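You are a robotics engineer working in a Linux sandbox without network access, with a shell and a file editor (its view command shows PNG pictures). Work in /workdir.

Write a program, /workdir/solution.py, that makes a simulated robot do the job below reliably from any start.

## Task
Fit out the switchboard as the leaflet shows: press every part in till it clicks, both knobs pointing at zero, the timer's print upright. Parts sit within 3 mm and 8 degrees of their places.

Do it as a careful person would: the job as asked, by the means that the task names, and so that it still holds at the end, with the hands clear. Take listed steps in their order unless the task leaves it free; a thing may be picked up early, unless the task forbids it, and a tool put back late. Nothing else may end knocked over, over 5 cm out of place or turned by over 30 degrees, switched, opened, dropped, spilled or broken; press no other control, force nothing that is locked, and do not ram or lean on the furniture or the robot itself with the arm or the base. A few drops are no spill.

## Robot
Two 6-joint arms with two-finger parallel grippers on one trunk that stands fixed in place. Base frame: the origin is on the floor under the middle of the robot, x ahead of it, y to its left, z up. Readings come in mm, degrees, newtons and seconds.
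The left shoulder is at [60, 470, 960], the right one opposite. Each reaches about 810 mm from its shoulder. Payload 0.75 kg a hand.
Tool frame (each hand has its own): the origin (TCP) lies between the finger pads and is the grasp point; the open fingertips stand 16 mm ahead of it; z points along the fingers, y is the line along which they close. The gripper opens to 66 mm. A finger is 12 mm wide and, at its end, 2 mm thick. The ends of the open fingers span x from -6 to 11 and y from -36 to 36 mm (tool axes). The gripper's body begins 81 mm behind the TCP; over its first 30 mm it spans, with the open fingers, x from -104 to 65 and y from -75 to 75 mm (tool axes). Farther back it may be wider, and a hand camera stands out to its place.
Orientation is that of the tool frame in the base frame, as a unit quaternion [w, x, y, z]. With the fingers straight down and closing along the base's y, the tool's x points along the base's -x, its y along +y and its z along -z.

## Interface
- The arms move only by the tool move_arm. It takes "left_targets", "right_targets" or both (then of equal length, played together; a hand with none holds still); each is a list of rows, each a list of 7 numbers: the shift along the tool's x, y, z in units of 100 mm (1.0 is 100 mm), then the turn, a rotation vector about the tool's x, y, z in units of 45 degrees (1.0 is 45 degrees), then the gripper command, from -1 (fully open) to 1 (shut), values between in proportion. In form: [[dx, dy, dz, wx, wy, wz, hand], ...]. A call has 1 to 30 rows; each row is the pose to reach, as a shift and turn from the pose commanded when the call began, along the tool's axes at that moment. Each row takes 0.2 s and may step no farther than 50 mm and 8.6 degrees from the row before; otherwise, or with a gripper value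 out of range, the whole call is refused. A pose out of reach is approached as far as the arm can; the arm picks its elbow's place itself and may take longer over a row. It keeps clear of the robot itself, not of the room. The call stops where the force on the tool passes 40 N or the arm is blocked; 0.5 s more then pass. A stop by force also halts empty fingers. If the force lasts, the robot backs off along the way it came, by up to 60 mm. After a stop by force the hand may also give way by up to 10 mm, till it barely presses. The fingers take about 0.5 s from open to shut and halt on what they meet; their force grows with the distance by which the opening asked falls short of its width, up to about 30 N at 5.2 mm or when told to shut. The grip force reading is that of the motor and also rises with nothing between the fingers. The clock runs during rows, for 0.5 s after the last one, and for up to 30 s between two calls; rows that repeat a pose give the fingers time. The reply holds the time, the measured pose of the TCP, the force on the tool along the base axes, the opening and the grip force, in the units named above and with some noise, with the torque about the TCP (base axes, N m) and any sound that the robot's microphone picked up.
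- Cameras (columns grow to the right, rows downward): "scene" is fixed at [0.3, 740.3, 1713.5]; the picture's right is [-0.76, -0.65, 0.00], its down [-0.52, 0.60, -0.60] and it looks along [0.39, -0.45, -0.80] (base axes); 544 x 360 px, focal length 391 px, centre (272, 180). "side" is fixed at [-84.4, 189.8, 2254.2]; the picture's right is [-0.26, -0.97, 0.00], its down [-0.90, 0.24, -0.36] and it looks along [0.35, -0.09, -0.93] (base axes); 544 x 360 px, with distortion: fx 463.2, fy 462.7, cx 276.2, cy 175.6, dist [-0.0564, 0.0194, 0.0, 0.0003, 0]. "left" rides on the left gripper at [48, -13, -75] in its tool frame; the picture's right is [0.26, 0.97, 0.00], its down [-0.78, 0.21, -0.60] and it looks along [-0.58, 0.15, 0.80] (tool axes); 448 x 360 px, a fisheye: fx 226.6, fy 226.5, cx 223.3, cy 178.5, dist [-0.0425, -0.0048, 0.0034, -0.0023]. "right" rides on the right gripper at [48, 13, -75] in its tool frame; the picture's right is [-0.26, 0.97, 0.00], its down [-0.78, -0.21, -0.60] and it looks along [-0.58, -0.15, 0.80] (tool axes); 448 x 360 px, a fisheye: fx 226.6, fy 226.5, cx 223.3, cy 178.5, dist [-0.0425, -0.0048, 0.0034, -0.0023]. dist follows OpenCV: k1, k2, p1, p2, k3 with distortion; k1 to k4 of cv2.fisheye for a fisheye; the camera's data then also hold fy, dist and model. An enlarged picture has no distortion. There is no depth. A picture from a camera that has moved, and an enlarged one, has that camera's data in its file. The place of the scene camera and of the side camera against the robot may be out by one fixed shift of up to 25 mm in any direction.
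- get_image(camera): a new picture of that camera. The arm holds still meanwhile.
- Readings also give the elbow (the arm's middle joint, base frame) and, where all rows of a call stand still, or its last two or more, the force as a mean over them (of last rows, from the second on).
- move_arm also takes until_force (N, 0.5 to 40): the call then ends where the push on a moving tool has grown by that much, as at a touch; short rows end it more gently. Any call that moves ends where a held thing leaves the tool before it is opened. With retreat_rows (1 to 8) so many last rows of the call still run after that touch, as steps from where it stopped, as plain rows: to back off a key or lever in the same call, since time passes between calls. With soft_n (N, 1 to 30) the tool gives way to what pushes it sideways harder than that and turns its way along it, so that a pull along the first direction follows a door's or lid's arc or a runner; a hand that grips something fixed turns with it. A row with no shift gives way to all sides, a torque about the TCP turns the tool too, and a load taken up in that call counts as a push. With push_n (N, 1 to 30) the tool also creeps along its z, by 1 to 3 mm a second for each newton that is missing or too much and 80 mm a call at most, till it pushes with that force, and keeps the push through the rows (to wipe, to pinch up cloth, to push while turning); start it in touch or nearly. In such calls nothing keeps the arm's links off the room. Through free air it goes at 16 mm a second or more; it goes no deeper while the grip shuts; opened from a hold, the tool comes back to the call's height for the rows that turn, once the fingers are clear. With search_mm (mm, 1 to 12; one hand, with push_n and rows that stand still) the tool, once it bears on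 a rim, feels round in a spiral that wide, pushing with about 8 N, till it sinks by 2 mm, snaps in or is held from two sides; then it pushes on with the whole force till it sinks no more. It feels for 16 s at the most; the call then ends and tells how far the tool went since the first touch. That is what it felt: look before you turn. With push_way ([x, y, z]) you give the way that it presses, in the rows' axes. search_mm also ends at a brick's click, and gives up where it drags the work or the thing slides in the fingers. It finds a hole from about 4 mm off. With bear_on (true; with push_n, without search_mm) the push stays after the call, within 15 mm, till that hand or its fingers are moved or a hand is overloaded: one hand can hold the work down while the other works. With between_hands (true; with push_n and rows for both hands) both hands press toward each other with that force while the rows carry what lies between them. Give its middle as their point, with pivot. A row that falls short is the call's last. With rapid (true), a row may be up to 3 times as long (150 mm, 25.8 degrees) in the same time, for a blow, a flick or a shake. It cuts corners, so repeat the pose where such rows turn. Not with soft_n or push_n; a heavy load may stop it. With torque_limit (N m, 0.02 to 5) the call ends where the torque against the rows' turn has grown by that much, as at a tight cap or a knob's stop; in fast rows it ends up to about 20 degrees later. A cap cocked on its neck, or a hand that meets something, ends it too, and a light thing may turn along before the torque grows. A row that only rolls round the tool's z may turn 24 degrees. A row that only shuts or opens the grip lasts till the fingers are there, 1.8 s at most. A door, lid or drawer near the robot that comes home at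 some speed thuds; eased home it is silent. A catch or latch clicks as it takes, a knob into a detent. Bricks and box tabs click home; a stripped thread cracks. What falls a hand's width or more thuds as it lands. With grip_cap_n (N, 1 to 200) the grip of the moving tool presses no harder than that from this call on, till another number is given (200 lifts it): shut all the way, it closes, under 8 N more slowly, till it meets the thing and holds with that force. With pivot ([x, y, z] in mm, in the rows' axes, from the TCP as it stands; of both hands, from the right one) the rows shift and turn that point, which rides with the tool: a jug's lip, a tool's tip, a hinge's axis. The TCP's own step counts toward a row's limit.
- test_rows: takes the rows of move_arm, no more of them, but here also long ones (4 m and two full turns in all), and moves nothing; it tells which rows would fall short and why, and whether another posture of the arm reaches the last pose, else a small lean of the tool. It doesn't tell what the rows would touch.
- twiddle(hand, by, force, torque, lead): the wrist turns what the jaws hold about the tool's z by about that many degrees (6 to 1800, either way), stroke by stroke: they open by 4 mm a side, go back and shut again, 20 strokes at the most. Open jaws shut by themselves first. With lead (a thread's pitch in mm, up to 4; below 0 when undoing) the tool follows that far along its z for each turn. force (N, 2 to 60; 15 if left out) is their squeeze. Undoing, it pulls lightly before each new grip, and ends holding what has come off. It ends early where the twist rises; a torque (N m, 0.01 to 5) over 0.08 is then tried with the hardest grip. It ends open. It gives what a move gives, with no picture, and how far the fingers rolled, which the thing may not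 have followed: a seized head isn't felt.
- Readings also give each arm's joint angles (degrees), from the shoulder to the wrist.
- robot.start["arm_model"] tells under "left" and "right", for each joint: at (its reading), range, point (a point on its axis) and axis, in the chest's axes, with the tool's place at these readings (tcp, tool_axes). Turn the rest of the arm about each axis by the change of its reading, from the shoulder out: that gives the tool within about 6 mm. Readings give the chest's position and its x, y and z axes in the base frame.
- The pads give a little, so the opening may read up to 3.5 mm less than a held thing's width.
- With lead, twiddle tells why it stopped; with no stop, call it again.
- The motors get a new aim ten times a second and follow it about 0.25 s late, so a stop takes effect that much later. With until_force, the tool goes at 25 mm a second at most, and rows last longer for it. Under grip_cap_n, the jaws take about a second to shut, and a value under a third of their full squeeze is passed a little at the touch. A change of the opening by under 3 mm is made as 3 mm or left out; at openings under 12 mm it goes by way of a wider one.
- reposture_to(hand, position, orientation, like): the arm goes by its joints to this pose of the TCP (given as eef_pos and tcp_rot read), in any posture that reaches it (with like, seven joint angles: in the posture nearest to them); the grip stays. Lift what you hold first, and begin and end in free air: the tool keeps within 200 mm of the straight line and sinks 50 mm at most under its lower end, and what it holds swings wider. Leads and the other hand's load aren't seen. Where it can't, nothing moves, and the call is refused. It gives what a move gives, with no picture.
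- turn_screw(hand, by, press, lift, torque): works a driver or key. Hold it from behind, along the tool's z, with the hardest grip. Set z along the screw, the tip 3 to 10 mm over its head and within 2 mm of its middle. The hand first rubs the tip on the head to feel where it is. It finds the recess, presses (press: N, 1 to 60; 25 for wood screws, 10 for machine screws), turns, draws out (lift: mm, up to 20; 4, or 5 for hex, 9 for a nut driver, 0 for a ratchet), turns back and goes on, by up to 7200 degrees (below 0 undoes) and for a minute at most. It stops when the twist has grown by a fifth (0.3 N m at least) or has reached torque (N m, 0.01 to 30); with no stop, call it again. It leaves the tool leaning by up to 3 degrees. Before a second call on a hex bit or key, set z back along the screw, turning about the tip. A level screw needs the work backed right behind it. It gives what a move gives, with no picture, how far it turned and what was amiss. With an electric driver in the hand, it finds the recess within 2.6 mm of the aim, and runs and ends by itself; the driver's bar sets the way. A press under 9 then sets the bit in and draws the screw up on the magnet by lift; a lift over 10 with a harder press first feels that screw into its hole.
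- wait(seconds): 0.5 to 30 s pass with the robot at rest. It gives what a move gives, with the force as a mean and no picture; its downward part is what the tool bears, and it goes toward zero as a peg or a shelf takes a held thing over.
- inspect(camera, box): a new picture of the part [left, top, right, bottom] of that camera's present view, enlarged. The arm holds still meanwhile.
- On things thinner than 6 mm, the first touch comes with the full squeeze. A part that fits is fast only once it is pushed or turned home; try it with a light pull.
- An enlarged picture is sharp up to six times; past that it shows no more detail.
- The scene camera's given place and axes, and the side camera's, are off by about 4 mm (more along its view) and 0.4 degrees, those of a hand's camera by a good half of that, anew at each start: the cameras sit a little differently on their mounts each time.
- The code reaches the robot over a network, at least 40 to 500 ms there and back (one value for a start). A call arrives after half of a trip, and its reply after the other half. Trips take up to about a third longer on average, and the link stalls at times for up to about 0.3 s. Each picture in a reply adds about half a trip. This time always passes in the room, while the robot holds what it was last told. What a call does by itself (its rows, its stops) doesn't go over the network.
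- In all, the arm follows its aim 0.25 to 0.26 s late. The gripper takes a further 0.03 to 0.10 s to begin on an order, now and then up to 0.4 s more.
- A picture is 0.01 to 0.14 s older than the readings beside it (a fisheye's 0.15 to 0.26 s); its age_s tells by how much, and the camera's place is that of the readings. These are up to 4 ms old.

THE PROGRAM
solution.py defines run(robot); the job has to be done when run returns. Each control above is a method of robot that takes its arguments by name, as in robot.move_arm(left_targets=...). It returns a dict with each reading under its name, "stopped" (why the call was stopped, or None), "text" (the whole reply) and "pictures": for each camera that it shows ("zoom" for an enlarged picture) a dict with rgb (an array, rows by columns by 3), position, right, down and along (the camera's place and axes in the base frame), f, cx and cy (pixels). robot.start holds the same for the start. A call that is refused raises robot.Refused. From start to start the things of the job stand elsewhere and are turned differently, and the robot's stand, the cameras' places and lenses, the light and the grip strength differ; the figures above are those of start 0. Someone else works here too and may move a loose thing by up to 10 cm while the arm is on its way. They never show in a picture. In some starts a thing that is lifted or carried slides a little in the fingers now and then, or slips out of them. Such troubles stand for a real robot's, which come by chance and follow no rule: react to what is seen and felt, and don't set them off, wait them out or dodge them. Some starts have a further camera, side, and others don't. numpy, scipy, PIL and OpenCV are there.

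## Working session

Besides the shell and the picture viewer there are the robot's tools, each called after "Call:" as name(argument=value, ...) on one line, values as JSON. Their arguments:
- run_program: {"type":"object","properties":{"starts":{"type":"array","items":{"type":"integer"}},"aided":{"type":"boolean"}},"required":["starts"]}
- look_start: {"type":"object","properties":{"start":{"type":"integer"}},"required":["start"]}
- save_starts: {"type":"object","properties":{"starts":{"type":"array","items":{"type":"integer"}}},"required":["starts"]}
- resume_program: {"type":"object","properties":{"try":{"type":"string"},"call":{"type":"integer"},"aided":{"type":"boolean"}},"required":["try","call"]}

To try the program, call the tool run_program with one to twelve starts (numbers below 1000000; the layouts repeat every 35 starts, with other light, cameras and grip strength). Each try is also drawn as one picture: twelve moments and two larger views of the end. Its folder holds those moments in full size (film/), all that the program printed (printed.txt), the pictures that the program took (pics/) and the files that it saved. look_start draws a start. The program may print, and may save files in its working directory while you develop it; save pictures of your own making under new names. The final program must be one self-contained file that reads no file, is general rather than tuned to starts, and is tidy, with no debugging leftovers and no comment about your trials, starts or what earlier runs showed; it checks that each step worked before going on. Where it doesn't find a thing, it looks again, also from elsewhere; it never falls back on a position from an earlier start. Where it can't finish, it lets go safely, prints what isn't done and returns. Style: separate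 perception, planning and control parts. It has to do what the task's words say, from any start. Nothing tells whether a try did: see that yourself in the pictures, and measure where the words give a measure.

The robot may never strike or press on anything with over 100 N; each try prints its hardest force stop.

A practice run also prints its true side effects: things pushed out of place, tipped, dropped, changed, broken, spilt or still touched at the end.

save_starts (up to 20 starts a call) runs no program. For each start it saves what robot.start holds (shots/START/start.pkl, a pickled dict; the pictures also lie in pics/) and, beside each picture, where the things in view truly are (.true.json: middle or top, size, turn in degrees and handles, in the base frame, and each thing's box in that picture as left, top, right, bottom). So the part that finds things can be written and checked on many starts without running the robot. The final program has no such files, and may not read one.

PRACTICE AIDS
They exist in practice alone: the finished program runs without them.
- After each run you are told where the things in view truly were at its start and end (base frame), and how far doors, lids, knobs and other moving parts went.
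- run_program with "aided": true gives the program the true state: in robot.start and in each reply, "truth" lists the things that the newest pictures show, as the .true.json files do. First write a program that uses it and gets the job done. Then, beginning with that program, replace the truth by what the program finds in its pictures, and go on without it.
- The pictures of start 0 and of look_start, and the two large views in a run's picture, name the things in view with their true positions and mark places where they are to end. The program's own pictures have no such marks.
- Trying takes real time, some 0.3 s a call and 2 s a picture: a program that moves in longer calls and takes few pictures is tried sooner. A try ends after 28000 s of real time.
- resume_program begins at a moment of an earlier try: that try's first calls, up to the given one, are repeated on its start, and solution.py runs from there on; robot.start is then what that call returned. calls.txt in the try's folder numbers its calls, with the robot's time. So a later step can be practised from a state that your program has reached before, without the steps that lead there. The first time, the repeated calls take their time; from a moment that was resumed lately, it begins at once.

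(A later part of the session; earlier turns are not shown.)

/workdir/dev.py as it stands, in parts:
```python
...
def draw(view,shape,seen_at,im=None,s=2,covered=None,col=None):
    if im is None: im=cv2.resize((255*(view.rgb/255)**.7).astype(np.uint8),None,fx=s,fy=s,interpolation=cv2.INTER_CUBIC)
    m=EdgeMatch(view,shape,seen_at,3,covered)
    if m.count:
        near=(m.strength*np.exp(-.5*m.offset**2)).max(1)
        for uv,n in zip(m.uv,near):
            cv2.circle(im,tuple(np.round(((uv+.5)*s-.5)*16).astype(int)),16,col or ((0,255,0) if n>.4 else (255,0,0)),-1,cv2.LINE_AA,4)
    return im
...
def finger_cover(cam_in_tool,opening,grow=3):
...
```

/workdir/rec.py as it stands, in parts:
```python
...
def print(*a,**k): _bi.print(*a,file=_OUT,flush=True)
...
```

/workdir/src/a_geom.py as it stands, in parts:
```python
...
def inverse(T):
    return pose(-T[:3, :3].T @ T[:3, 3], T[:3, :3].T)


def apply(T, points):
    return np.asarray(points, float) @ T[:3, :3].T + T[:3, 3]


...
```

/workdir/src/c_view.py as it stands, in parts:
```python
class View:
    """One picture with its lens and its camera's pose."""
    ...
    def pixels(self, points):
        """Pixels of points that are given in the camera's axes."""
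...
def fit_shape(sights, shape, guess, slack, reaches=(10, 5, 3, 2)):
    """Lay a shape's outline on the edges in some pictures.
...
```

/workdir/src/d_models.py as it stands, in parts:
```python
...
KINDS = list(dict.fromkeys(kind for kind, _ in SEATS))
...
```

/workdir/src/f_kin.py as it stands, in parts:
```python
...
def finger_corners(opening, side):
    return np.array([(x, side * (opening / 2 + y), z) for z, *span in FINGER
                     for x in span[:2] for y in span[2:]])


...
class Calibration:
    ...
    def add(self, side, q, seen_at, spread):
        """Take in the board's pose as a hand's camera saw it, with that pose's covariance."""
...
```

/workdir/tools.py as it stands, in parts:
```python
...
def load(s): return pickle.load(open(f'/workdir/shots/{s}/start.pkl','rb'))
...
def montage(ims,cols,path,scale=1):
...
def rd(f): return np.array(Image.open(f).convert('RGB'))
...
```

```bash
cd /workdir && for k in porc small relay timer; do python ins.py 023 $k; done
```

```text
023_1 porcelain fuse l w46 [-0.0.8-0.6] | D3.0 3.0 3.0 3.1 2.8 2.5 1.9 2.2 | D4.8 4.8 4.6 4.7 4.4 2.7 0.9 0.2 -0.6 -1.8 -2.5 p5:8.4 p10:8.3 p15:6.7 p19:4.9 p23:4.7 (s0.71 z12.3) TROUBLE TROUBLE TROUBLE TROUBLE
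023_1 porcelain fuse l w46 [-0.0.3-1.] | D-1.1 -1.2 -1.0 -1.4 -1.8 -5.5 p5:2.9 p10:1.5 SNAP p15:-1.1 (s0.56 z2.6)
023_13 porcelain fuse l w46 [-0.0.8-0.7] | D2.6 2.7 2.5 2.4 0.3 -0.9 -2.2 p5:9.1 p10:8.1 p15:7.6 p19:7.1 p23:7.2 (s0.75 z14.1) TROUBLE
023_13 porcelain fuse l w46 [-0.0.8-0.6] | D0.9 -1.1 -2.8 p5:6.3 p10:4.6 SNAP p15:1.3 (s0.58 z0.9)
023_13 porcelain fuse r w46 [-0.0.7-0.7] | D-1.2 -2.9 p5:4.2 p10:-0.6 SNAP p15:-2.2 (s0.70 z0.8)
023_14 porcelain fuse l w18 [0.80.-0.7] | D1.7 1.6 -0.6 -1.5 -2.3 p5:6.3 p10:5.8 p15:4.2 SNAP p19:1.5 (s0.49 z-0.1)
023_14 porcelain fuse r w18 [0.80.-0.7] | D0.8 1.0 0.3 0.1 -0.0 -2.4 p5:6.9 p10:5.1 p15:4.2 p19:1.0 p23:0.5 SNAP (s0.65 z3.5) (s0.70 z0.8)
023_15 porcelain fuse r w18 [-0.70.-0.8] | D-0.6 -1.6 -1.9 -6.0 p5:5.7 p10:4.6 p15:3.3 SNAP p19:-0.4 (s0.71 z0.6)
023_15 porcelain fuse r w46 [-0.0.7-0.7] | D2.5 2.4 2.2 2.1 1.9 1.7 0.9 -1.0 T-5.3 p5:6.4 p10:6.5 p15:6.1 p19:6.0 p23:5.8 (s0.44 z14.0) | D3.3 3.0 3.1 1.2 -1.4 -2.7 p5:9.0 p10:6.6 p15:4.2 p19:3.8 p23:3.5 (s0.58 z1.0) (s0.55 z-2.3) PRESS (s0.58 z2.7) p8:-0.3 p16:-0.6 SNAP p22:-2.0 (s0.70 z0.3)
023_7 porcelain fuse l w46 [-0.0.8-0.6] | D4.5 4.6 4.2 4.5 4.4 4.5 3.7 3.7 | D4.4 5.0 4.4 4.8 4.3 4.4 4.0 4.0 2.6 3.2 1.9 2.0 | D5.1 5.2 4.8 5.2 4.7 6.0 4.7 5.5 3.4 4.6 2.4 2.9 1.0 2.0 0.8 | D3.8 4.7 4.0 4.8 3.9 4.1 2.7 3.4 1.0 2.7 1.1 TROUBLE
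023_7 porcelain fuse l w58 [-0.0.8-0.6] | D0.2 -0.0 -2.6 p5:8.0 p10:5.4 p15:3.9 p19:3.6 SNAP p23:-0.3 (s0.60 z-0.2)
023_7 porcelain fuse r w46 [-0.0.8-0.7] | D-1.1 -2.3 p5:8.8 p10:5.8 p15:4.8 SNAP p19:0.8 (s0.62 z0.9)
023_8 porcelain fuse l w46 [-0.0.8-0.7] | D1.2 0.6 -2.6 p5:6.4 p10:4.8 SNAP p15:0.8 (s0.60 z0.7)
023_8 porcelain fuse l w46 [-0.0.8-0.6] | D-0.3 -3.7 p5:5.3 p10:3.1 SNAP p15:-0.4 (s0.74 z0.2)
023_1 small fuse l w32 [-0.0.8-0.7] | D-0.6 -0.8 -0.9 -1.0 -1.2 -2.5 p5:7.7 p10:5.2 p15:3.9 p19:3.4 p23:3.0 (s0.76 z4.2) (s0.85 z2.8) PRESS (s0.79 z3.4) p8:1.0 p16:0.8 p22:0.5 SNAP p26:-3.1 (s0.76 z1.4)
023_13 small fuse r w32 [-0.0.8-0.7] | D6.4 6.4 6.5 6.2 3.8 2.3 -0.3 -1.3 T-2.2 | D4.7 5.0 4.8 5.0 2.9 2.0 -0.6 -2.0 -2.5 p5:8.8 p10:8.6 p15:8.3 p19:8.5 p23:8.2 (s0.64 z14.7) | D3.8 3.8 1.9 1.0 -0.9 -2.3 p5:8.0 SNAP p10:5.9 (s0.86 z2.0)
023_14 small fuse r w14 [-0.50.-0.9] | D-1.3 -1.6 -3.5 p5:8.0 p10:5.4 SNAP p15:2.3 (s0.92 z-0.7)
023_15 small fuse r w32 [0.-0.3-1.] | D0.9 -2.0 -2.4 p5:7.3 p10:3.7 SNAP p15:-0.4 (s0.70 z-0.6)
023_7 small fuse r w14 [0.30.-1.] | D-0.6 -2.2 -3.6 p5:7.4 p10:3.8 SNAP p15:-0.2 (s0.84 z0.1)
023_8 small fuse l w32 [-0.0.7-0.8] | D-1.7 -3.8 p5:6.1 p10:3.2 p15:1.5 SNAP p19:-2.1 (s0.82 z-1.0)
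023_1 relay r w29 [-0.0.7-0.7] | D0.6 -0.3 -1.3 -1.2 -1.8 -1.7 -2.3 p5:5.1 p10:4.6 p15:4.3 p19:4.1 p23:2.9 SNAP (s0.79 z0.7) (s0.79 z0.4)
023_1 relay r w29 [-0.0.7-0.7] | D0.7 -1.0 -1.7 -1.8 -2.7 p5:5.2 p10:5.0 p15:3.9 p19:3.3 SNAP p23:-0.5 (s0.70 z0.1)
023_13 relay r w29 [-0.0.7-0.7] | D-0.5 -1.7 -2.3 p5:5.3 p10:4.3 p15:3.5 p19:2.8 SNAP p23:-0.7 (s0.80 z0.2)
023_13 relay r w29 [-0.0.7-0.7] | D-0.5 -1.4 -2.2 -2.2 p5:5.5 p10:4.8 p15:3.8 p19:3.2 SNAP p23:-0.4 (s0.84 z0.1)
023_14 relay r w29 [-0.0.7-0.7] | D-0.5 -2.1 -2.3 p5:5.7 p10:5.4 p15:4.1 p19:3.7 SNAP p23:-0.7 (s0.79 z1.1)
023_14 relay r w29 [-0.0.7-0.7] | D7.0 7.5 7.5 8.1 7.3 7.7 6.7 6.9 | D11.6 12.8 12.5 13.7 13.0 14.4 12.4 12.6 11.5 11.4 9.8 11.3 | D14.0 14.6 14.0 15.4 15.0 15.9 13.7 15.5 12.9 13.2 12.2 13.4 11.3 12.0 10.6 TROUBLE
023_14 relay r w29 [-0.0.8-0.6] | D-0.1 -1.5 -1.9 -2.0 -2.1 -2.4 p5:5.4 p10:4.2 p15:3.9 SNAP p19:0.0 (s0.76 z0.3)
023_15 relay r w29 [-0.0.8-0.6] | D-0.5 -1.4 -2.2 -2.5 p5:5.3 p10:4.7 p15:3.5 p19:1.5 SNAP p23:-1.1 (s0.74 z0.0)
023_15 relay r w29 [-0.0.8-0.7] | D0.1 -0.2 -0.3 -1.3 -1.9 -2.2 p5:5.6 p10:4.8 p15:3.8 p19:3.0 SNAP p23:-0.6 (s0.75 z-0.1)
023_7 relay r w29 [-0.0.7-0.7] | D-0.6 -1.1 -2.0 -2.0 -2.2 -2.3 p5:5.7 p10:5.0 p15:4.0 p19:2.0 SNAP p23:0.2 (s0.81 z0.1)
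023_7 relay r w29 [-0.0.7-0.7] | D0.2 0.3 0.2 0.1 -1.3 -1.6 -2.1 -2.2 T-3.2 p5:4.7 p10:4.5 p15:2.5 SNAP p19:0.4 (s0.81 z0.3)
023_8 relay r w29 [-0.0.8-0.7] | D0.3 0.3 -0.6 -1.4 -1.8 -2.1 -2.3 p5:5.6 p10:4.9 p15:3.4 p19:3.0 SNAP p23:-0.2 (s0.83 z1.1)
023_8 relay r w29 [-0.0.8-0.7] | D-0.5 -1.7 -2.4 p5:5.2 p10:4.7 p15:3.5 SNAP p19:-0.4 (s0.83 z0.4)
023_1 timer r w45 [-0.0.8-0.6] | D-3.1 p5:3.6 p10:0.3 SNAP p15:-1.0 (s0.70 z-0.2)
023_13 timer r w45 [-0.0.8-0.7] | D-3.0 p5:2.3 p10:1.7 SNAP p15:0.8 (s0.72 z-0.2)
023_14 timer r w45 [-0.0.8-0.6] | D-2.0 -2.3 p5:4.5 p10:0.2 SNAP p15:-1.1 (s0.76 z-0.2)
023_15 timer r w45 [-0.0.7-0.7] | D-2.1 -4.0 p5:2.4 p10:0.5 SNAP p15:-0.9 (s0.65 z-0.2)
023_7 timer r w45 [-0.0.8-0.6] | D-1.8 -4.2 p5:3.1 p10:1.0 SNAP p15:0.1 (s0.76 z-0.3)
023_8 timer r w45 [-0.0.8-0.6] | D-2.6 p5:2.2 p10:0.2 p15:-0.3 SNAP p19:-1.2 (s0.76 z-1.2)
```

```bash
cd /workdir && cat > hl.py <<'E'
import sys,re,glob
for f in sorted(sum((glob.glob('runs/'+a+'*/out.txt') for a in sys.argv[1].split(',')),[])):
    cur=None; out=[]
    for l in open(f):
        if l.startswith('=='):
            if cur and len(cur)>1: out.append(cur)
            m=re.match(r'== (.*) (left|right) stops (\d).*width (\d+) z (\[.*\])',l); cur=['%s %s %s s%s w%s'%(f[5:-8].replace('start',''),m[1][:6],m[2][0],m[3],m[4])]
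            continue
        if cur is None: continue
        v=re.findall(r'\[([^\]]*)\]',l); s=l.strip()
        num=lambda i:[float(x) for x in v[i].split()]
        if s.startswith('down'): cur.append('D%.1f'%num(0)[2])
        elif ' held ' in s and s.startswith('['):
            x=num(1); import numpy as np
            cur.append('#%s %s %.1f/%.0f'%(v[0].split()[0],s.split('held')[1].split()[1],np.linalg.norm(x[:3]),np.linalg.norm(x[3:])))
    if cur and len(cur)>1: out.append(cur)
    for c in out:
        big=any(float(a)>2.5 or float(b)>4 for a,b in re.findall(r' ([\d.]+)/(\d+)',' '.join(c)))
        if big or len(sys.argv)>2: print(' | '.join(c))
E
python hl.py 023; python hl.py 023 all | wc -l
```

```text
023_1 porcel l s0 w46 | #18 0.75 2.3/1 | #19 0.69 0.8/0 | #20 0.78 4.6/11 | D3.0 | #21 0.68 5.3/13 | D4.8 | #23 0.75 5.6/2
023_1 porcel l s1 w40 | #89 0.48 4.2/12
023_1 porcel l s1 w40 | #122 0.41 4.9/8
023_1 porcel l s0 w46 | #314 0.79 1.6/3 | #315 0.59 3.3/3 | #316 0.67 2.2/1 | D-1.1
023_1 knob r s1 w28 | #385 0.57 3.7/4 | #386 0.65 1.0/1
023_13 porcel l s0 w46 | #18 0.83 3.0/2 | #19 0.88 3.3/2 | #20 0.89 0.6/0 | #21 0.92 4.3/8 | D2.6 | #23 0.90 3.8/3
023_13 porcel r s0 w46 | #35 0.90 2.8/1 | #36 0.74 1.5/1 | #37 0.66 1.5/1 | D-1.2
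023_13 small  r s0 w32 | #46 0.88 7.0/9 | #47 0.91 0.5/0 | #48 0.91 0.3/0 | D6.4 | #49 0.92 1.3/1 | D4.7 | #51 0.91 1.0/1 | D3.8
023_13 relay r s0 w29 | #57 0.91 3.0/1 | #58 0.85 0.6/0 | #59 0.87 0.9/0 | D-0.5
023_14 small  r s0 w32 | #43 0.77 7.9/10
023_14 small  r s0 w14 | #47 0.96 0.5/1 | #48 0.90 2.9/2 | #49 0.91 0.2/0 | #50 0.92 0.7/1 | D-1.3
023_14 relay r s1 w44 | #61 0.84 1.2/0 | #62 0.87 1.6/7
023_14 relay r s0 w29 | #64 0.91 0.5/1 | #65 0.71 2.8/8 | #66 0.85 5.1/7 | D7.0 | #67 0.81 4.6/2 | D11.6 | #68 0.76 1.9/1 | D14.0
023_14 relay r s0 w29 | #71 0.40 8.4/6
023_14 knob r s0 w28 | #108 0.75 1.4/2 | #109 0.78 0.9/5 | #110 0.76 0.8/1 | D1.7
023_15 porcel r s0 w46 | #34 0.84 0.2/1 | #35 0.64 2.6/7 | #36 0.64 0.2/2 | D2.5 | #38 0.68 0.8/1 | D3.3
023_7 porcel l s0 w46 | #16 0.84 1.2/1 | #17 0.78 1.9/0 | #18 0.70 4.6/11 | D4.5 | #19 0.59 1.3/1 | D4.4 | #20 0.63 1.7/2 | D5.1 | #21 0.68 1.4/2 | D3.8
023_8 porcel l s0 w46 | #18 0.75 0.8/1 | #19 0.78 3.3/2 | #20 0.80 0.2/1 | D1.2
023_8 timer r s0 w45 | #55 0.67 3.2/1 | #56 0.91 0.3/0 | #57 0.85 0.8/0 | D-2.6
023_8 knob r s0 w28 | #77 0.67 3.3/2 | #78 0.42 0.8/147 | #79 0.43 2.8/149 | D0.8
111
```

```bash
cd /workdir && cat > sh2.py <<'E'
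import sys
from tools import *
ims=[]
for a in sys.argv[1:]:
    r,ns=a.split(':'); d=glob.glob('runs/'+r.replace('_','_start'))[-1]
    ims+=[rd(f'{d}/d{int(n):03d}.jpg') for n in ns.split(',')]
montage(ims,min(4,len(ims)),'v/a.png',1 if len(ims)<=12 else .75)
E
python sh2.py 023_13:45,46,47 023_14:42,43,64,65,66,68 023_8:77,78,79
```

```text
(no output)
```

View /workdir/v/a.png

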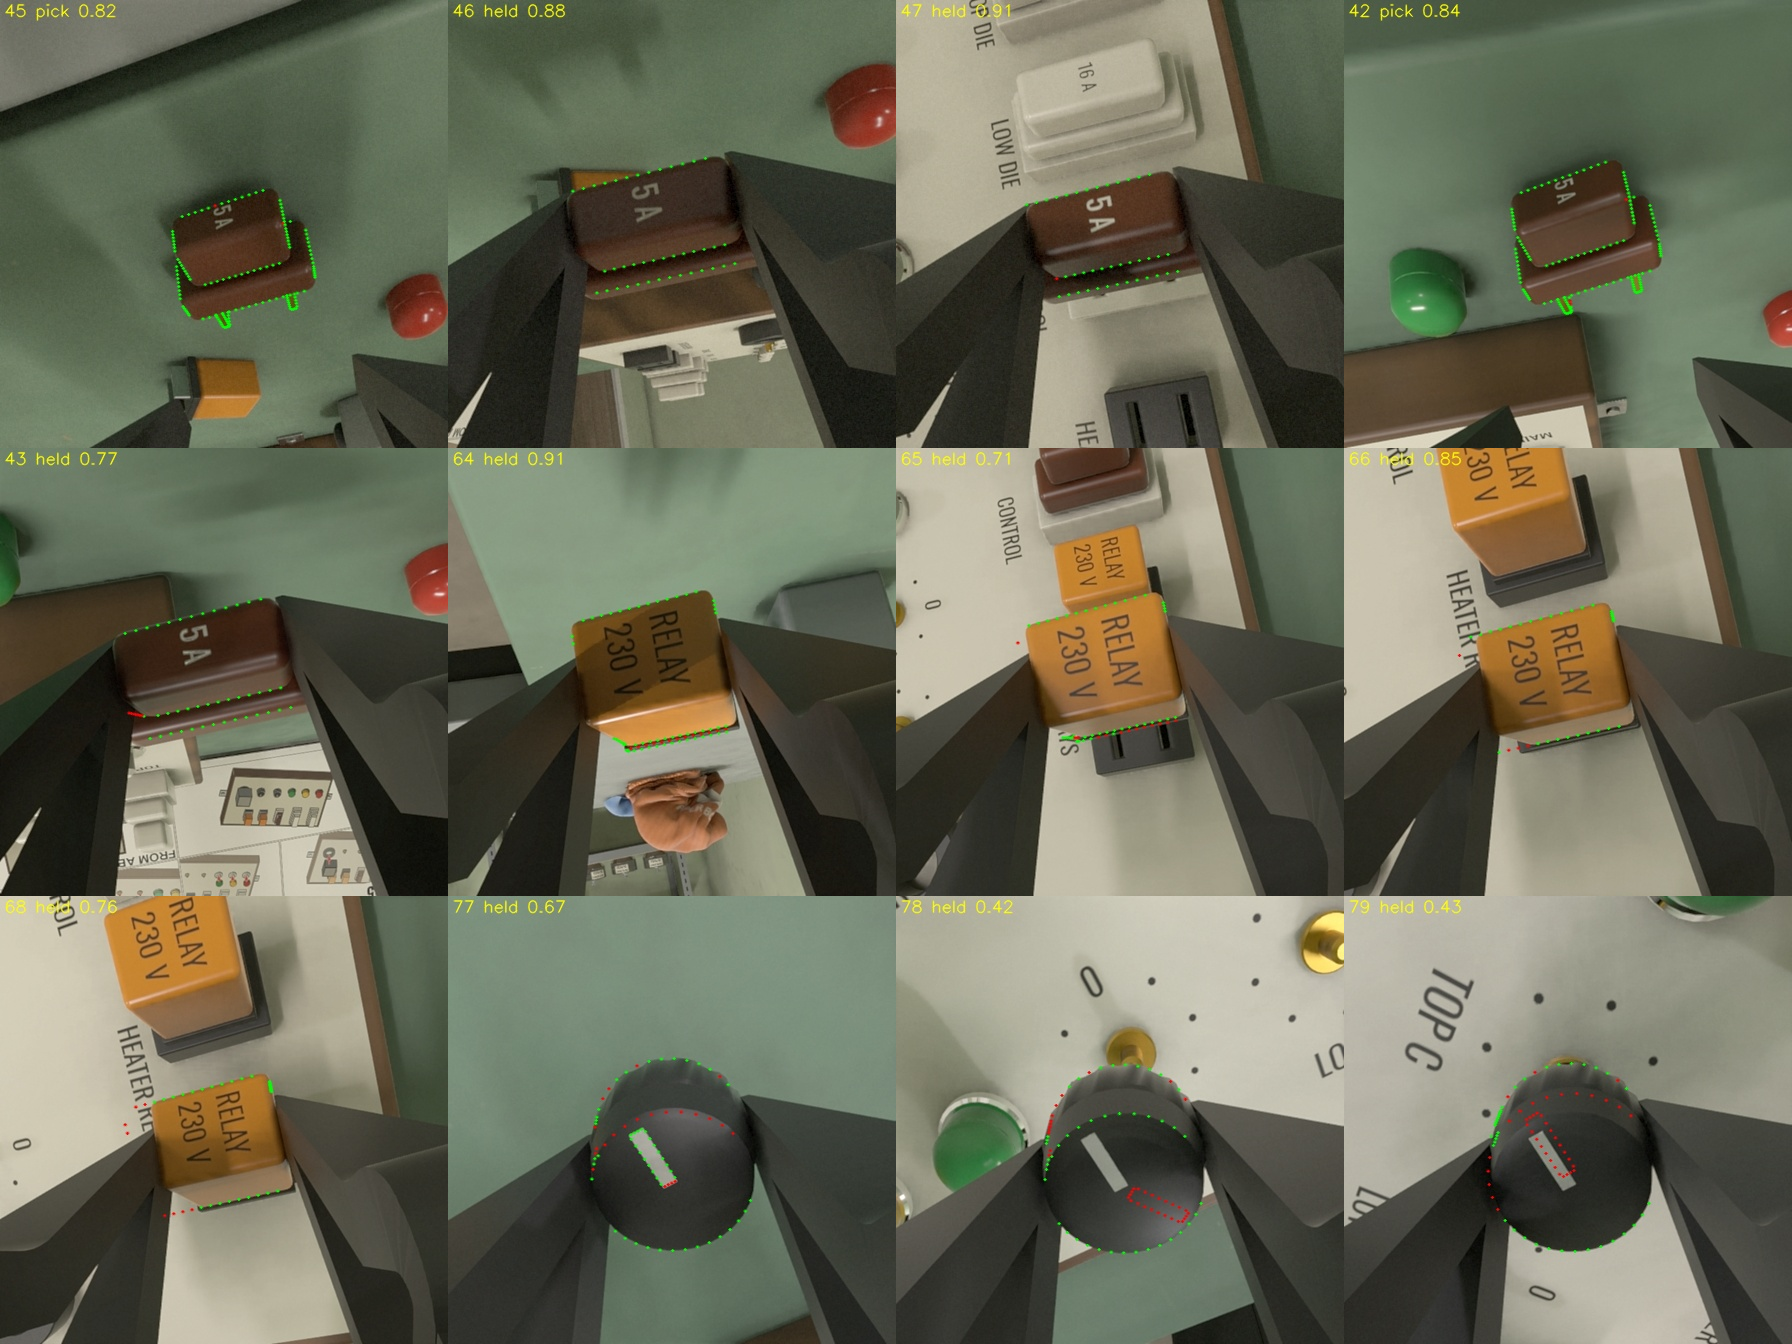

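```bash
cd /workdir && sed -n 60,160p src/f_kin.py; cat exp7.py; cat dev.py tools.py | head -120
```

```text
                                    np.arccos(np.clip(M[..., 2, 2], -1, 1)),
                                    self.sense * np.arctan2(M[..., 2, 1], -M[..., 2, 0])], -1))

    def elbow(self, q):
        waist, shoulder = np.radians(self.sense * q[..., 0]), np.radians(q[..., 1]) + np.arctan2(*UPPER_ARM)
        return self.shoulder + np.hypot(*UPPER_ARM) * np.stack(
            [np.cos(waist) * np.sin(shoulder), np.sin(waist) * np.sin(shoulder), np.cos(shoulder)], -1)

    def sharpen(self, q, tool):
        """Coarsely read joint angles, brought in line with the finer reading of the tool's pose."""
        for _ in range(2):
            now = self.forward(q)
            miss = np.r_[tool[:3, 3] - now[:3, 3], pose_step(tool @ inverse(now))[3:]]
            J = self.jacobian(q)
            q = q + np.linalg.solve(J.T @ J + 0.02 * np.eye(6), J.T @ miss)
        return q


def finger_corners(opening, side):
    return np.array([(x, side * (opening / 2 + y), z) for z, *span in FINGER
                     for x in span[:2] for y in span[2:]])


def finger_cover(mount, opening, grow=2.0):
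    """A test for the points (camera's axes) that the gripper hides from its own camera."""
    hulls = [ConvexHull(finger_corners(opening, side)).equations for side in (-1, 1)]
    eye = mount[:3, 3]

    def covered(points):
        points = apply(mount, points)
        hidden = points[:, 2] < -70
        for planes in hulls:
            closing = (points - eye) @ planes[:, :3].T
            at = -(planes[:, :3] @ eye + planes[:, 3] - grow) / np.where(abs(closing) < 1e-9, 1e-9, closing)
            near, far = np.where(closing < 0, at, -1).max(1), np.where(closing > 0, at, 9).min(1)
            hidden |= (near < far) & (near < 1) & (far > 0)
        return hidden

    return covered


class Calibration:
    """Joint offsets, hand-camera mounts and the board's pose, from all sightings of the board."""

    ARM_SLACK = np.array([1, 0.6, 0.6, 4, 3, 4, 2.5, 2.5, 4, 0.3, 0.3, 0.3])
    NOISE = np.diag([0.35, 0.35, 0.35, 0.13, 0.13, 0.1]) ** 2

    def __init__(self, linkages, mounts, board):
        self.linkages, self.given_mounts = linkages, mounts
        self.slack = np.r_[200, 200, 15, 30, self.ARM_SLACK, self.ARM_SLACK]
        self.prior = np.r_[board[:2, 3], TABLE_HEIGHT + BOARD_SIZE[2], heading(board[:2, 0]), np.zeros(24)]
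        self.values = self.prior.copy()
        self.sightings = []

    def _arm(self, side, values=None):
        at = 4 + 12 * SIDES.index(side)
        return (self.values if values is None else values)[at:at + 12]

    def board(self, values=None):
        values = self.values if values is None else values
        return pose(values[:3]) @ turn("z", values[3])

    def offsets(self, side):
        return self._arm(side)[:6]

    def mount(self, side, values=None):
        return self.given_mounts[side] @ step_pose(self._arm(side, values)[6:])

    def camera(self, side, q, values=None):
        return self.linkages[side].forward(q + self._arm(side, values)[:6]) @ self.mount(side, values)

    def _miss(self, values, side, q, seen_at, whiten):
        expected = inverse(self.camera(side, q, values)) @ self.board(values)
        return whiten @ pose_step(inverse(seen_at) @ expected)

    def add(self, side, q, seen_at, spread):
        """Take in the board's pose as a hand's camera saw it, with that pose's covariance."""
        eye = inverse(seen_at)[:3, 3]
        about_eye = np.eye(6)
        about_eye[:3, 3:] = np.radians(np.cross(eye, np.eye(3))).T
        whiten = np.linalg.inv(np.linalg.cholesky(spread + about_eye @ self.NOISE @ about_eye.T))
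        self.sightings.append((side, q, seen_at, whiten))
        for _ in range(3):
            normal = np.diag(1 / self.slack ** 2)
            rhs = normal @ (self.prior - self.values)
            for sighting in self.sightings:
                miss = self._miss(self.values, *sighting)
                J = np.zeros((6, len(self.values)))
                first = 4 + 12 * SIDES.index(sighting[0])
                for i in (*range(4), *range(first, first + 12)):
                    J[:, i] = (self._miss(self.values + 0.01 * np.eye(28)[i], *sighting) - miss) / 0.01
                weight = 1 / (1 + miss @ miss / 30) if sighting is not self.sightings[-1] or _ else 1.0
                normal += weight * J.T @ J
                rhs -= weight * J.T @ miss
            self.values = self.values + np.linalg.solve(normal, rhs)


_feel=Fitter.feel_in; _rng=np.random.default_rng(1); _tested=set()
def feel(self,arm,mouth,start,width):
    kind=arm.load.kind
    if id(arm.load) not in _tested:
        _tested.add(id(arm.load))
        for t in range(5):
            a=_rng.uniform(0,6.28); r=(2.5 if t else 0); off=np.array([r*np.cos(a),r*np.sin(a),0])
            out=arm.linkage.frames(arm.q)[0][:3,0]
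            s,w=(0,2) if t==0 else (-3,3)
            print('  TRIAL',kind.name,'true hole at',-np.array([off@out,off@np.cross((0,0,1),out)]))
            ok=_feel(self,arm,pose(off)@mouth,s,w); print('  RESULT',ok)
            arm.lift(22)
            if t==2:
                q=arm.q.copy(); arm.reset(arm.q-arm.lag(arm.q,0)); print('  tiny reset',arm.q-q,_CLOCK[0])
            arm.lower(mouth@inverse(arm.hold),7); self.see_load(arm)
    return _feel(self,arm,mouth,start,width)
Fitter.feel_in=feel
def do(self):
    self.persist(2,self.get_bearings)
    for i in (0,2,3,6): self.persist(6,self.advance,*SEATS[i])
Job.do=do
import sys; sys.path.insert(0,'/workdir')
from tools import *
np.set_printoptions(precision=2,suppress=True,linewidth=200)
for f in ('a_geom','b_shape','c_view','d_models','e_find','f_kin','g_plan'): exec(open(f'/workdir/src/{f}.py').read())
def draw(view,shape,seen_at,im=None,s=2,covered=None,col=None):
    if im is None: im=cv2.resize((255*(view.rgb/255)**.7).astype(np.uint8),None,fx=s,fy=s,interpolation=cv2.INTER_CUBIC)
    m=EdgeMatch(view,shape,seen_at,3,covered)
    if m.count:
        near=(m.strength*np.exp(-.5*m.offset**2)).max(1)
        for uv,n in zip(m.uv,near):
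            cv2.circle(im,tuple(np.round(((uv+.5)*s-.5)*16).astype(int)),16,col or ((0,255,0) if n>.4 else (255,0,0)),-1,cv2.LINE_AA,4)
    return im
from probe_lib import qR
from scipy.spatial import ConvexHull
def finger_cover(cam_in_tool,opening,grow=3):
    hulls=[]
    for s in(-1,1):
        V=[(x,s*(opening/2+y),z) for z,xs,ys in ((16,(-2.5,7.5),(0,1.5)),(-39,(-17.5,22.5),(3,25)),(-56,(-24,33),(4,27)),(-85,(-24,33),(4,27))) for x in xs for y in ys]
        hulls.append(ConvexHull(V).equations)
    eye=cam_in_tool[:3,3]
    def cov(P):
        ray=apply(cam_in_tool,P)-eye; out=(apply(cam_in_tool,P)[:,2]<-70)
        for E in hulls:
            d=ray@E[:,:3].T; t=-(E[:,:3]@eye+E[:,3]-grow)/np.where(abs(d)<1e-9,1e-9,d)
            near=np.where(d<0,t,-1).max(1); far=np.where(d>0,t,9).min(1)
            out|=(near<far)&(near<1)&(far>0)
        return out
    return cov
def tool(r,h): return pose(r[h+'_eef_pos'],qR(r[h+'_tcp_rot']))
class Frozen(Shape):
    counts=None; k=0
    def _n(s,n):
        if Frozen.counts is None: return n
        if Frozen.k>=len(Frozen.counts): Frozen.counts.append(n)
        Frozen.k+=1; return Frozen.counts[Frozen.k-1]
    def _along(s,half):
        n=s._n(len(Shape._along(s,half))); return ((np.arange(n)+.5)/n*2-1)[:,None]*half
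    def _round(s,r):
        n=s._n(len(Shape._round(s,r))); a=(np.arange(n)+.5)/n*2*np.pi; return np.c_[np.cos(a),np.sin(a),0*a]
    def outline(s,eye):
        Frozen.k=s.k0; return Shape.outline(s,eye)
    def __init__(s,*a,**k):
        Frozen.k=0; Shape.__init__(s,*a,**k); s.k0=Frozen.k
def bundle(make,P,free,groups,reach=3,iters=4,slack=(20,20,20,5,5,5),psig=3.):
    """groups: list of dict(T=pose, sights=[(view,cam,covered)])"""
    P=dict(P)
    for it in range(iters):
        Frozen.counts=[]; S=make(P); S.outline(np.array([0,0,500.]))
        Sd=[make({**P,k:P[k]+.02}) for k in free]
        n=len(free); H=np.eye(n)/psig**2; g=np.zeros(n); back=[]; sup=[]
        for G in groups:
            G['T'],s,_=fit_shape(G['sights'],S,G['T'],G.get('slack',slack),reaches=(reach,2)); G['s']=s
            if s<G.get('min',.4): continue
            sup.append(s)
            A=np.zeros((6+n,6+n)); A[:6,:6]=np.diag(1/np.array(G.get('slack',slack),float)**2); b=np.zeros(6+n)
            for v,cam,cov in G['sights']:
                m=EdgeMatch(v,S,inverse(cam)@G['T'],reach+1,cov)
                if not m.count: continue
                eye=inverse(m.seen_at)[:3,3]
                J=np.c_[m.slope,np.stack([((m._pixels(s_.outline(eye)[0][m.index])-m.uv)*m.normal).sum(1)/.02 for s_ in Sd],1)]
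                J=np.where(abs(J)>60,0,J)
                o,w=m.pull(np.zeros(6),reach/2.5)
                A+=(J.T*w)@J; b+=(J.T*w)@o
            K=A[6:,:6]@np.linalg.inv(A[:6,:6]); H+=A[6:,6:]-K@A[:6,6:]; g+=b[6:]-K@b[:6]
        d=np.linalg.solve(H,g)
        for k,x in zip(free,d): P[k]=P[k]+1.3*float(x)
        print(it,len(sup),'/',len(groups),'support %.3f'%np.mean(sup),'max step %.2f'%abs(d).max(),flush=True)
    Frozen.counts=None
    return P,dict(zip(free,np.sqrt(np.diag(np.linalg.inv(H)))))
def fmt(P): return ' '.join(f'{k}={v:.2f}' for k,v in P.items())
import pickle, json, numpy as np, cv2, glob, os
from PIL import Image
def load(s): return pickle.load(open(f'/workdir/shots/{s}/start.pkl','rb'))
def truth(s):
    out={}
    for f in glob.glob(f'/workdir/shots/{s}/pics/*.true.json'):
        for t in json.load(open(f))['things']:
            out[(t['name'],tuple(t.get('centre',t.get('top',[]))))]=t
    return list(out.values())
def montage(ims,cols,path,scale=1):
    h=max(i.shape[0] for i in ims); w=max(i.shape[1] for i in ims)
    rows=(len(ims)+cols-1)//cols
    M=np.zeros((rows*h,cols*w,3),np.uint8)
    for k,i in enumerate(ims):
        if i.ndim==2: i=np.dstack([i]*3)
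        M[k//cols*h:k//cols*h+i.shape[0],k%cols*w:k%cols*w+i.shape[1]]=i
    if scale!=1: M=cv2.resize(M,None,fx=scale,fy=scale,interpolation=cv2.INTER_CUBIC if scale>1 else cv2.INTER_AREA)
    Image.fromarray(M).save(path)
def lastrun(k=1): return sorted(glob.glob('/workdir/runs/*'),key=lambda x:int(os.path.basename(x).split('_')[0]))[-k]
def rd(f): return np.array(Image.open(f).convert('RGB'))
def runpics(d,pat='*',skip0=True): return [f for f in sorted(glob.glob(f'{d}/pics/{pat}.png')) if not(skip0 and os.path.basename(f).startswith('000'))]
def runlog(d): return pickle.load(open(d+'/log.pkl','rb'))
```

```bash
cd /workdir && cat > mkheld.py <<'E'
from dev import *
import re
seqs=[]
for d in sorted(glob.glob('runs/0[12][0-9]_*')):
    if int(d[5:8])<int(sys.argv[1]) or not os.path.exists(d+'/D.pkl'): continue
    try: D={e['n']:e for e in pickle.load(open(d+'/D.pkl','rb'))}
    except Exception as ex: print(d,ex); continue
    cur=None
    for l in open(d+'/out.txt'):
        if l.startswith('=='):
            m=re.match(r'== (.*) (left|right) stops (\d).*width (\d+)',l)
            cur=dict(run=d[5:],kind=m[1],side=m[2],stops=int(m[3]),width=int(m[4]),pics=[],snap=False,rough='rough' in l) if m else None
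            if cur: seqs.append(cur)
        if cur is None: continue
        s=l.strip()
        m=re.match(r'\[(\d+) c\d+\]\s+held',s)
        if m:
            e=dict(D[int(m[1])]); e.pop('truth'); e['D']=None; cur['pics'].append(e)
        m=re.match(r'\[(\d+) c\d+\]\s+see',s)
        if m: cur['see']=D[int(m[1])]
        if s.startswith('down') and cur['pics']:
            cur['pics'][-1]['D']=float(re.findall(r'\[([^\]]*)\]',s)[0].split()[2]); cur['pics'][-1]['rub']=[]
        if s.startswith('rub') and cur['pics'] and 'rub' in cur['pics'][-1]: cur['pics'][-1]['rub'].append([float(x) for x in re.findall(r'\[([^\]]*)\]',s)[0].split()])
seqs=[s for s in seqs if s['pics']]
print(len(seqs),sum(len(s['pics']) for s in seqs)); pickle.dump(seqs,open('held.pkl','wb'))
E
python mkheld.py 20; ls -la held.pkl; cat > t60.py <<'E'
from dev import *
seqs=pickle.load(open('held.pkl','rb')); K={k.name:k for k in KINDS}
ims=[]; seen=set()
for s in seqs:
    key=(s['kind'].split()[-1] if 'lens' in s['kind'] else s['kind'],s['width'])
    if key in seen or s['stops']: continue
    seen.add(key); e=s['pics'][0]; v=View(e['pic']); k=K[s['kind']]
    cov=finger_cover(e['mount'],e['opening']+1+0.6,0.0)
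    im=draw(v,k.shape,inverse(e['cam'])@e['T'][0],s=1,covered=cov)
    for side in(-1,1):
        c=finger_corners(e['opening'],side); uv=v.pixels(apply(inverse(e['mount']),c))
        for a,b in ((0,4),(2,6),(0,2)): cv2.line(im,tuple(uv[a].round().astype(int)),tuple(uv[b].round().astype(int)),(0,255,255),1)
    cv2.putText(im,str(key),(4,16),0,.5,(255,255,0)); ims.append(im)
montage(ims,4,'v/a.png',1)
E
python t60.py
```

```text
228 712
-rw-r--r-- 1 agent agent 567744862 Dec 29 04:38 held.pkl
```

View /workdir/v/a.png

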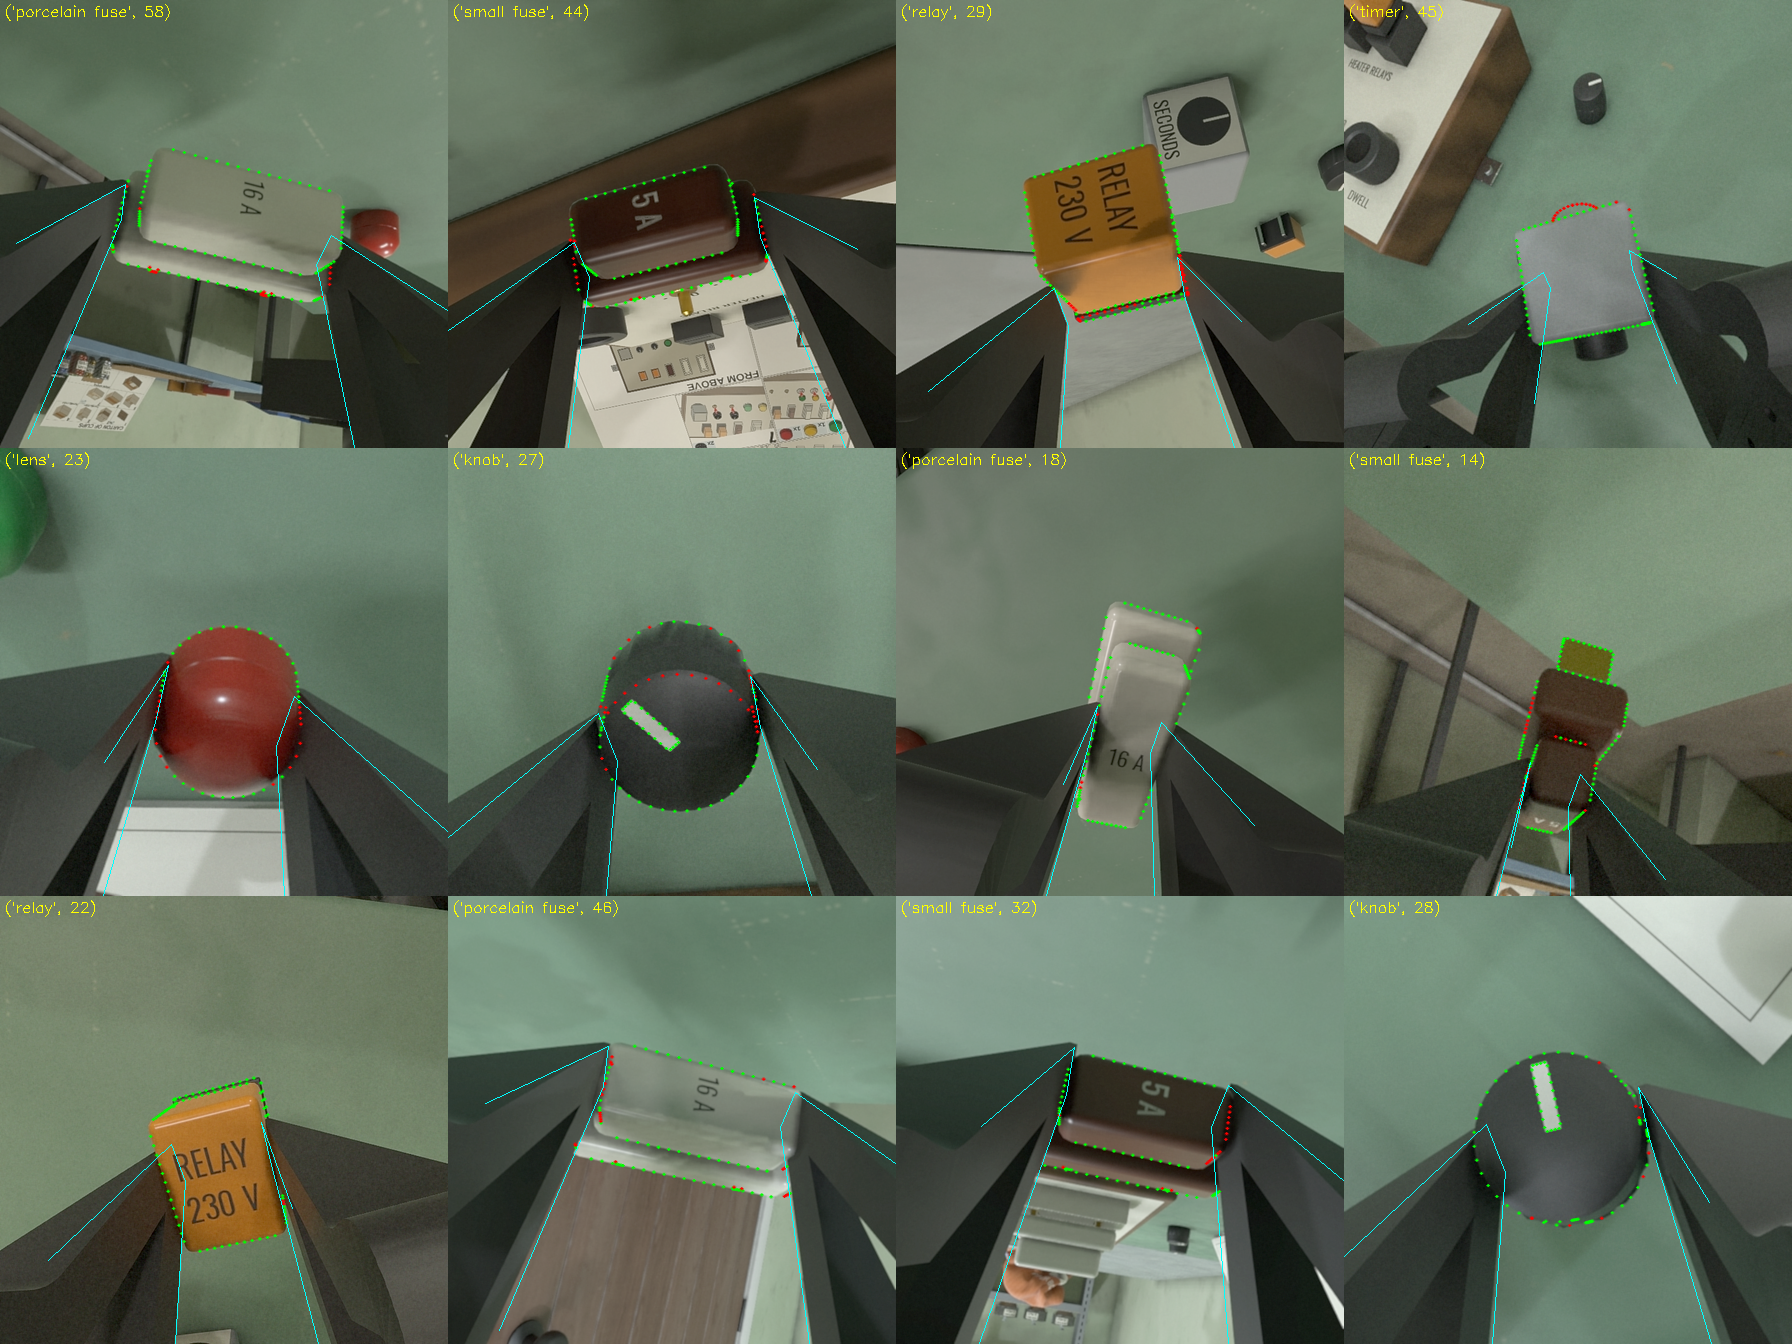

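```bash
cd /workdir && cat > t61.py <<'E'
from dev import *
import time
seqs=pickle.load(open('held.pkl','rb')); K={k.name:k for k in KINDS}
def tight(e,k,H,lateral,slack,reach=(12,8,5,3)):
    v=View(e['pic']); cov=finger_cover(e['mount'],e['opening']+1.6,0.0) if lateral else finger_cover(e['mount'],e['opening'])
    c=abs(H[1,:3]); sl=np.r_[slack[0]*(1-c)+slack[1]*c, slack[2]*(1-c)+slack[3]*c]
    T,s,_=fit_shape([(v,e['mount'],cov)],k.shape,H,sl,reach)
    return T,s
rows=[]
for s in seqs:
    k=K[s['kind']]; es=[e for e in s['pics'] if e['D'] is not None]
    if not es: continue
    e=es[0]; Hold=inverse(e['tool'])@e['T'][0]; tip=np.array([0,0,k.bottom])
    level=max([e['D']]+[r[2] for r in e['rub'][:1]])
    f=s['pics'][0]; H0=f['hold']
    cands=[Hold,H0,inverse(f['tool'])@f['T'][0],tight(f,k,H0,0,(2,1,1,1.3))[0],tight(f,k,H0,1,(2,1,1,1.3))[0],tight(f,k,H0,1,(1.2,1,1,1.0),(8,5,3))[0],tight(f,k,H0,1,(3,1,1,2.5))[0]]
    rows.append((s['run'],f['n'],s['kind'],s['width'],[level+(apply(inverse(Hold)@H,tip)-tip)[2] for H in cands]))
for key in sorted({(r[2].split()[-1] if 'lens' in r[2] else r[2],r[3]) for r in rows}):
    rr=[r for r in rows if key[0] in r[2] and r[3]==key[1]]; A=np.array([r[4] for r in rr])
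    print(key,len(rr),'med',np.median(A,0),'sd',A.std(0))
    if 'fuse' in key[0] or 'relay' in key[0]:
        for r in rr:
            if abs(np.array(r[4])+.3).max()>2: print('      ',r[0],r[1],np.array(r[4]))
E
python t61.py
```

```text
('knob', 28) 12 med [-0.8  -1.13 -0.81 -0.8  -0.83 -0.88 -0.82] sd [0.93 0.97 0.95 1.04 1.03 1.03 1.01]
('lens', 23) 20 med [-1.95 -2.09 -1.24 -1.27 -1.1  -1.15 -1.1 ] sd [1.28 1.56 1.4  1.39 1.37 1.39 1.41]
('porcelain fuse', 18) 5 med [1.   1.07 0.78 0.73 0.7  0.72 0.72] sd [0.88 0.75 0.8  0.71 0.86 0.85 0.86]
       023_start14 19 [1.7  2.18 1.8  1.81 1.79 1.8  1.79]
('porcelain fuse', 46) 10 med [ 1.05 -0.07 -0.55 -0.65 -0.31 -0.33 -0.29] sd [1.93 1.68 1.98 1.81 1.72 1.7  1.73]
       023_start1 18 [ 3.   -1.56 -1.22 -1.33 -1.49 -1.45 -1.43]
       023_start13 18 [ 2.7  -0.35 -3.77 -2.28 -1.43 -1.27 -1.65]
       023_start15 34 [2.5  0.77 0.82 1.15 0.81 0.82 0.76]
       023_start7 16 [ 4.6  -0.69 -0.75 -0.87 -1.28 -1.27 -1.26]
       023_start8 18 [1.2  4.33 4.42 4.42 4.41 4.41 4.42]
('porcelain fuse', 58) 2 med [0.1  0.08 0.16 0.14 0.09 0.09 0.11] sd [0.1  0.18 0.02 0.01 0.04 0.04 0.03]
('relay', 22) 1 med [-0.9  -0.72 -0.46 -0.52 -0.55 -0.54 -0.54] sd [0. 0. 0. 0. 0. 0. 0.]
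('relay', 29) 16 med [-0.    0.6   0.15  0.3   0.15  0.19  0.11] sd [2.   1.38 1.22 1.22 1.24 1.25 1.24]
       022_start5 46 [3.3  3.07 3.56 3.66 3.7  3.7  3.69]
       023_start1 338 [0.6  2.15 1.84 1.75 1.82 1.83 1.82]
       023_start1 347 [0.7  1.88 1.63 1.59 1.75 1.76 1.73]
       023_start14 64 [7.5  3.09 3.02 3.14 3.1  3.12 3.09]
('small fuse', 14) 3 med [-0.6  -2.33 -0.9  -2.1  -0.81 -0.83 -0.83] sd [0.83 2.11 2.13 2.11 2.1  2.18 1.96]
       023_start14 47 [-1.3  -5.08 -4.29 -4.38 -4.18 -4.38 -3.87]
       023_start7 48 [-0.6  -2.33 -0.9  -2.1  -0.81 -0.83 -0.83]
('small fuse', 32) 4 med [ 0.15 -0.32  0.29 -0.39  0.28  0.31  0.41] sd [3.11 0.39 3.24 0.97 0.75 0.68 0.85]
       023_start13 46 [ 6.4  -0.01  6.52 -0.68  0.15  0.19  0.38]
('timer', 45) 6 med [-2.35 -2.23 -2.09 -2.14 -2.12 -2.11 -2.11] sd [0.5  0.98 0.57 0.87 0.68 0.7  0.69]
```

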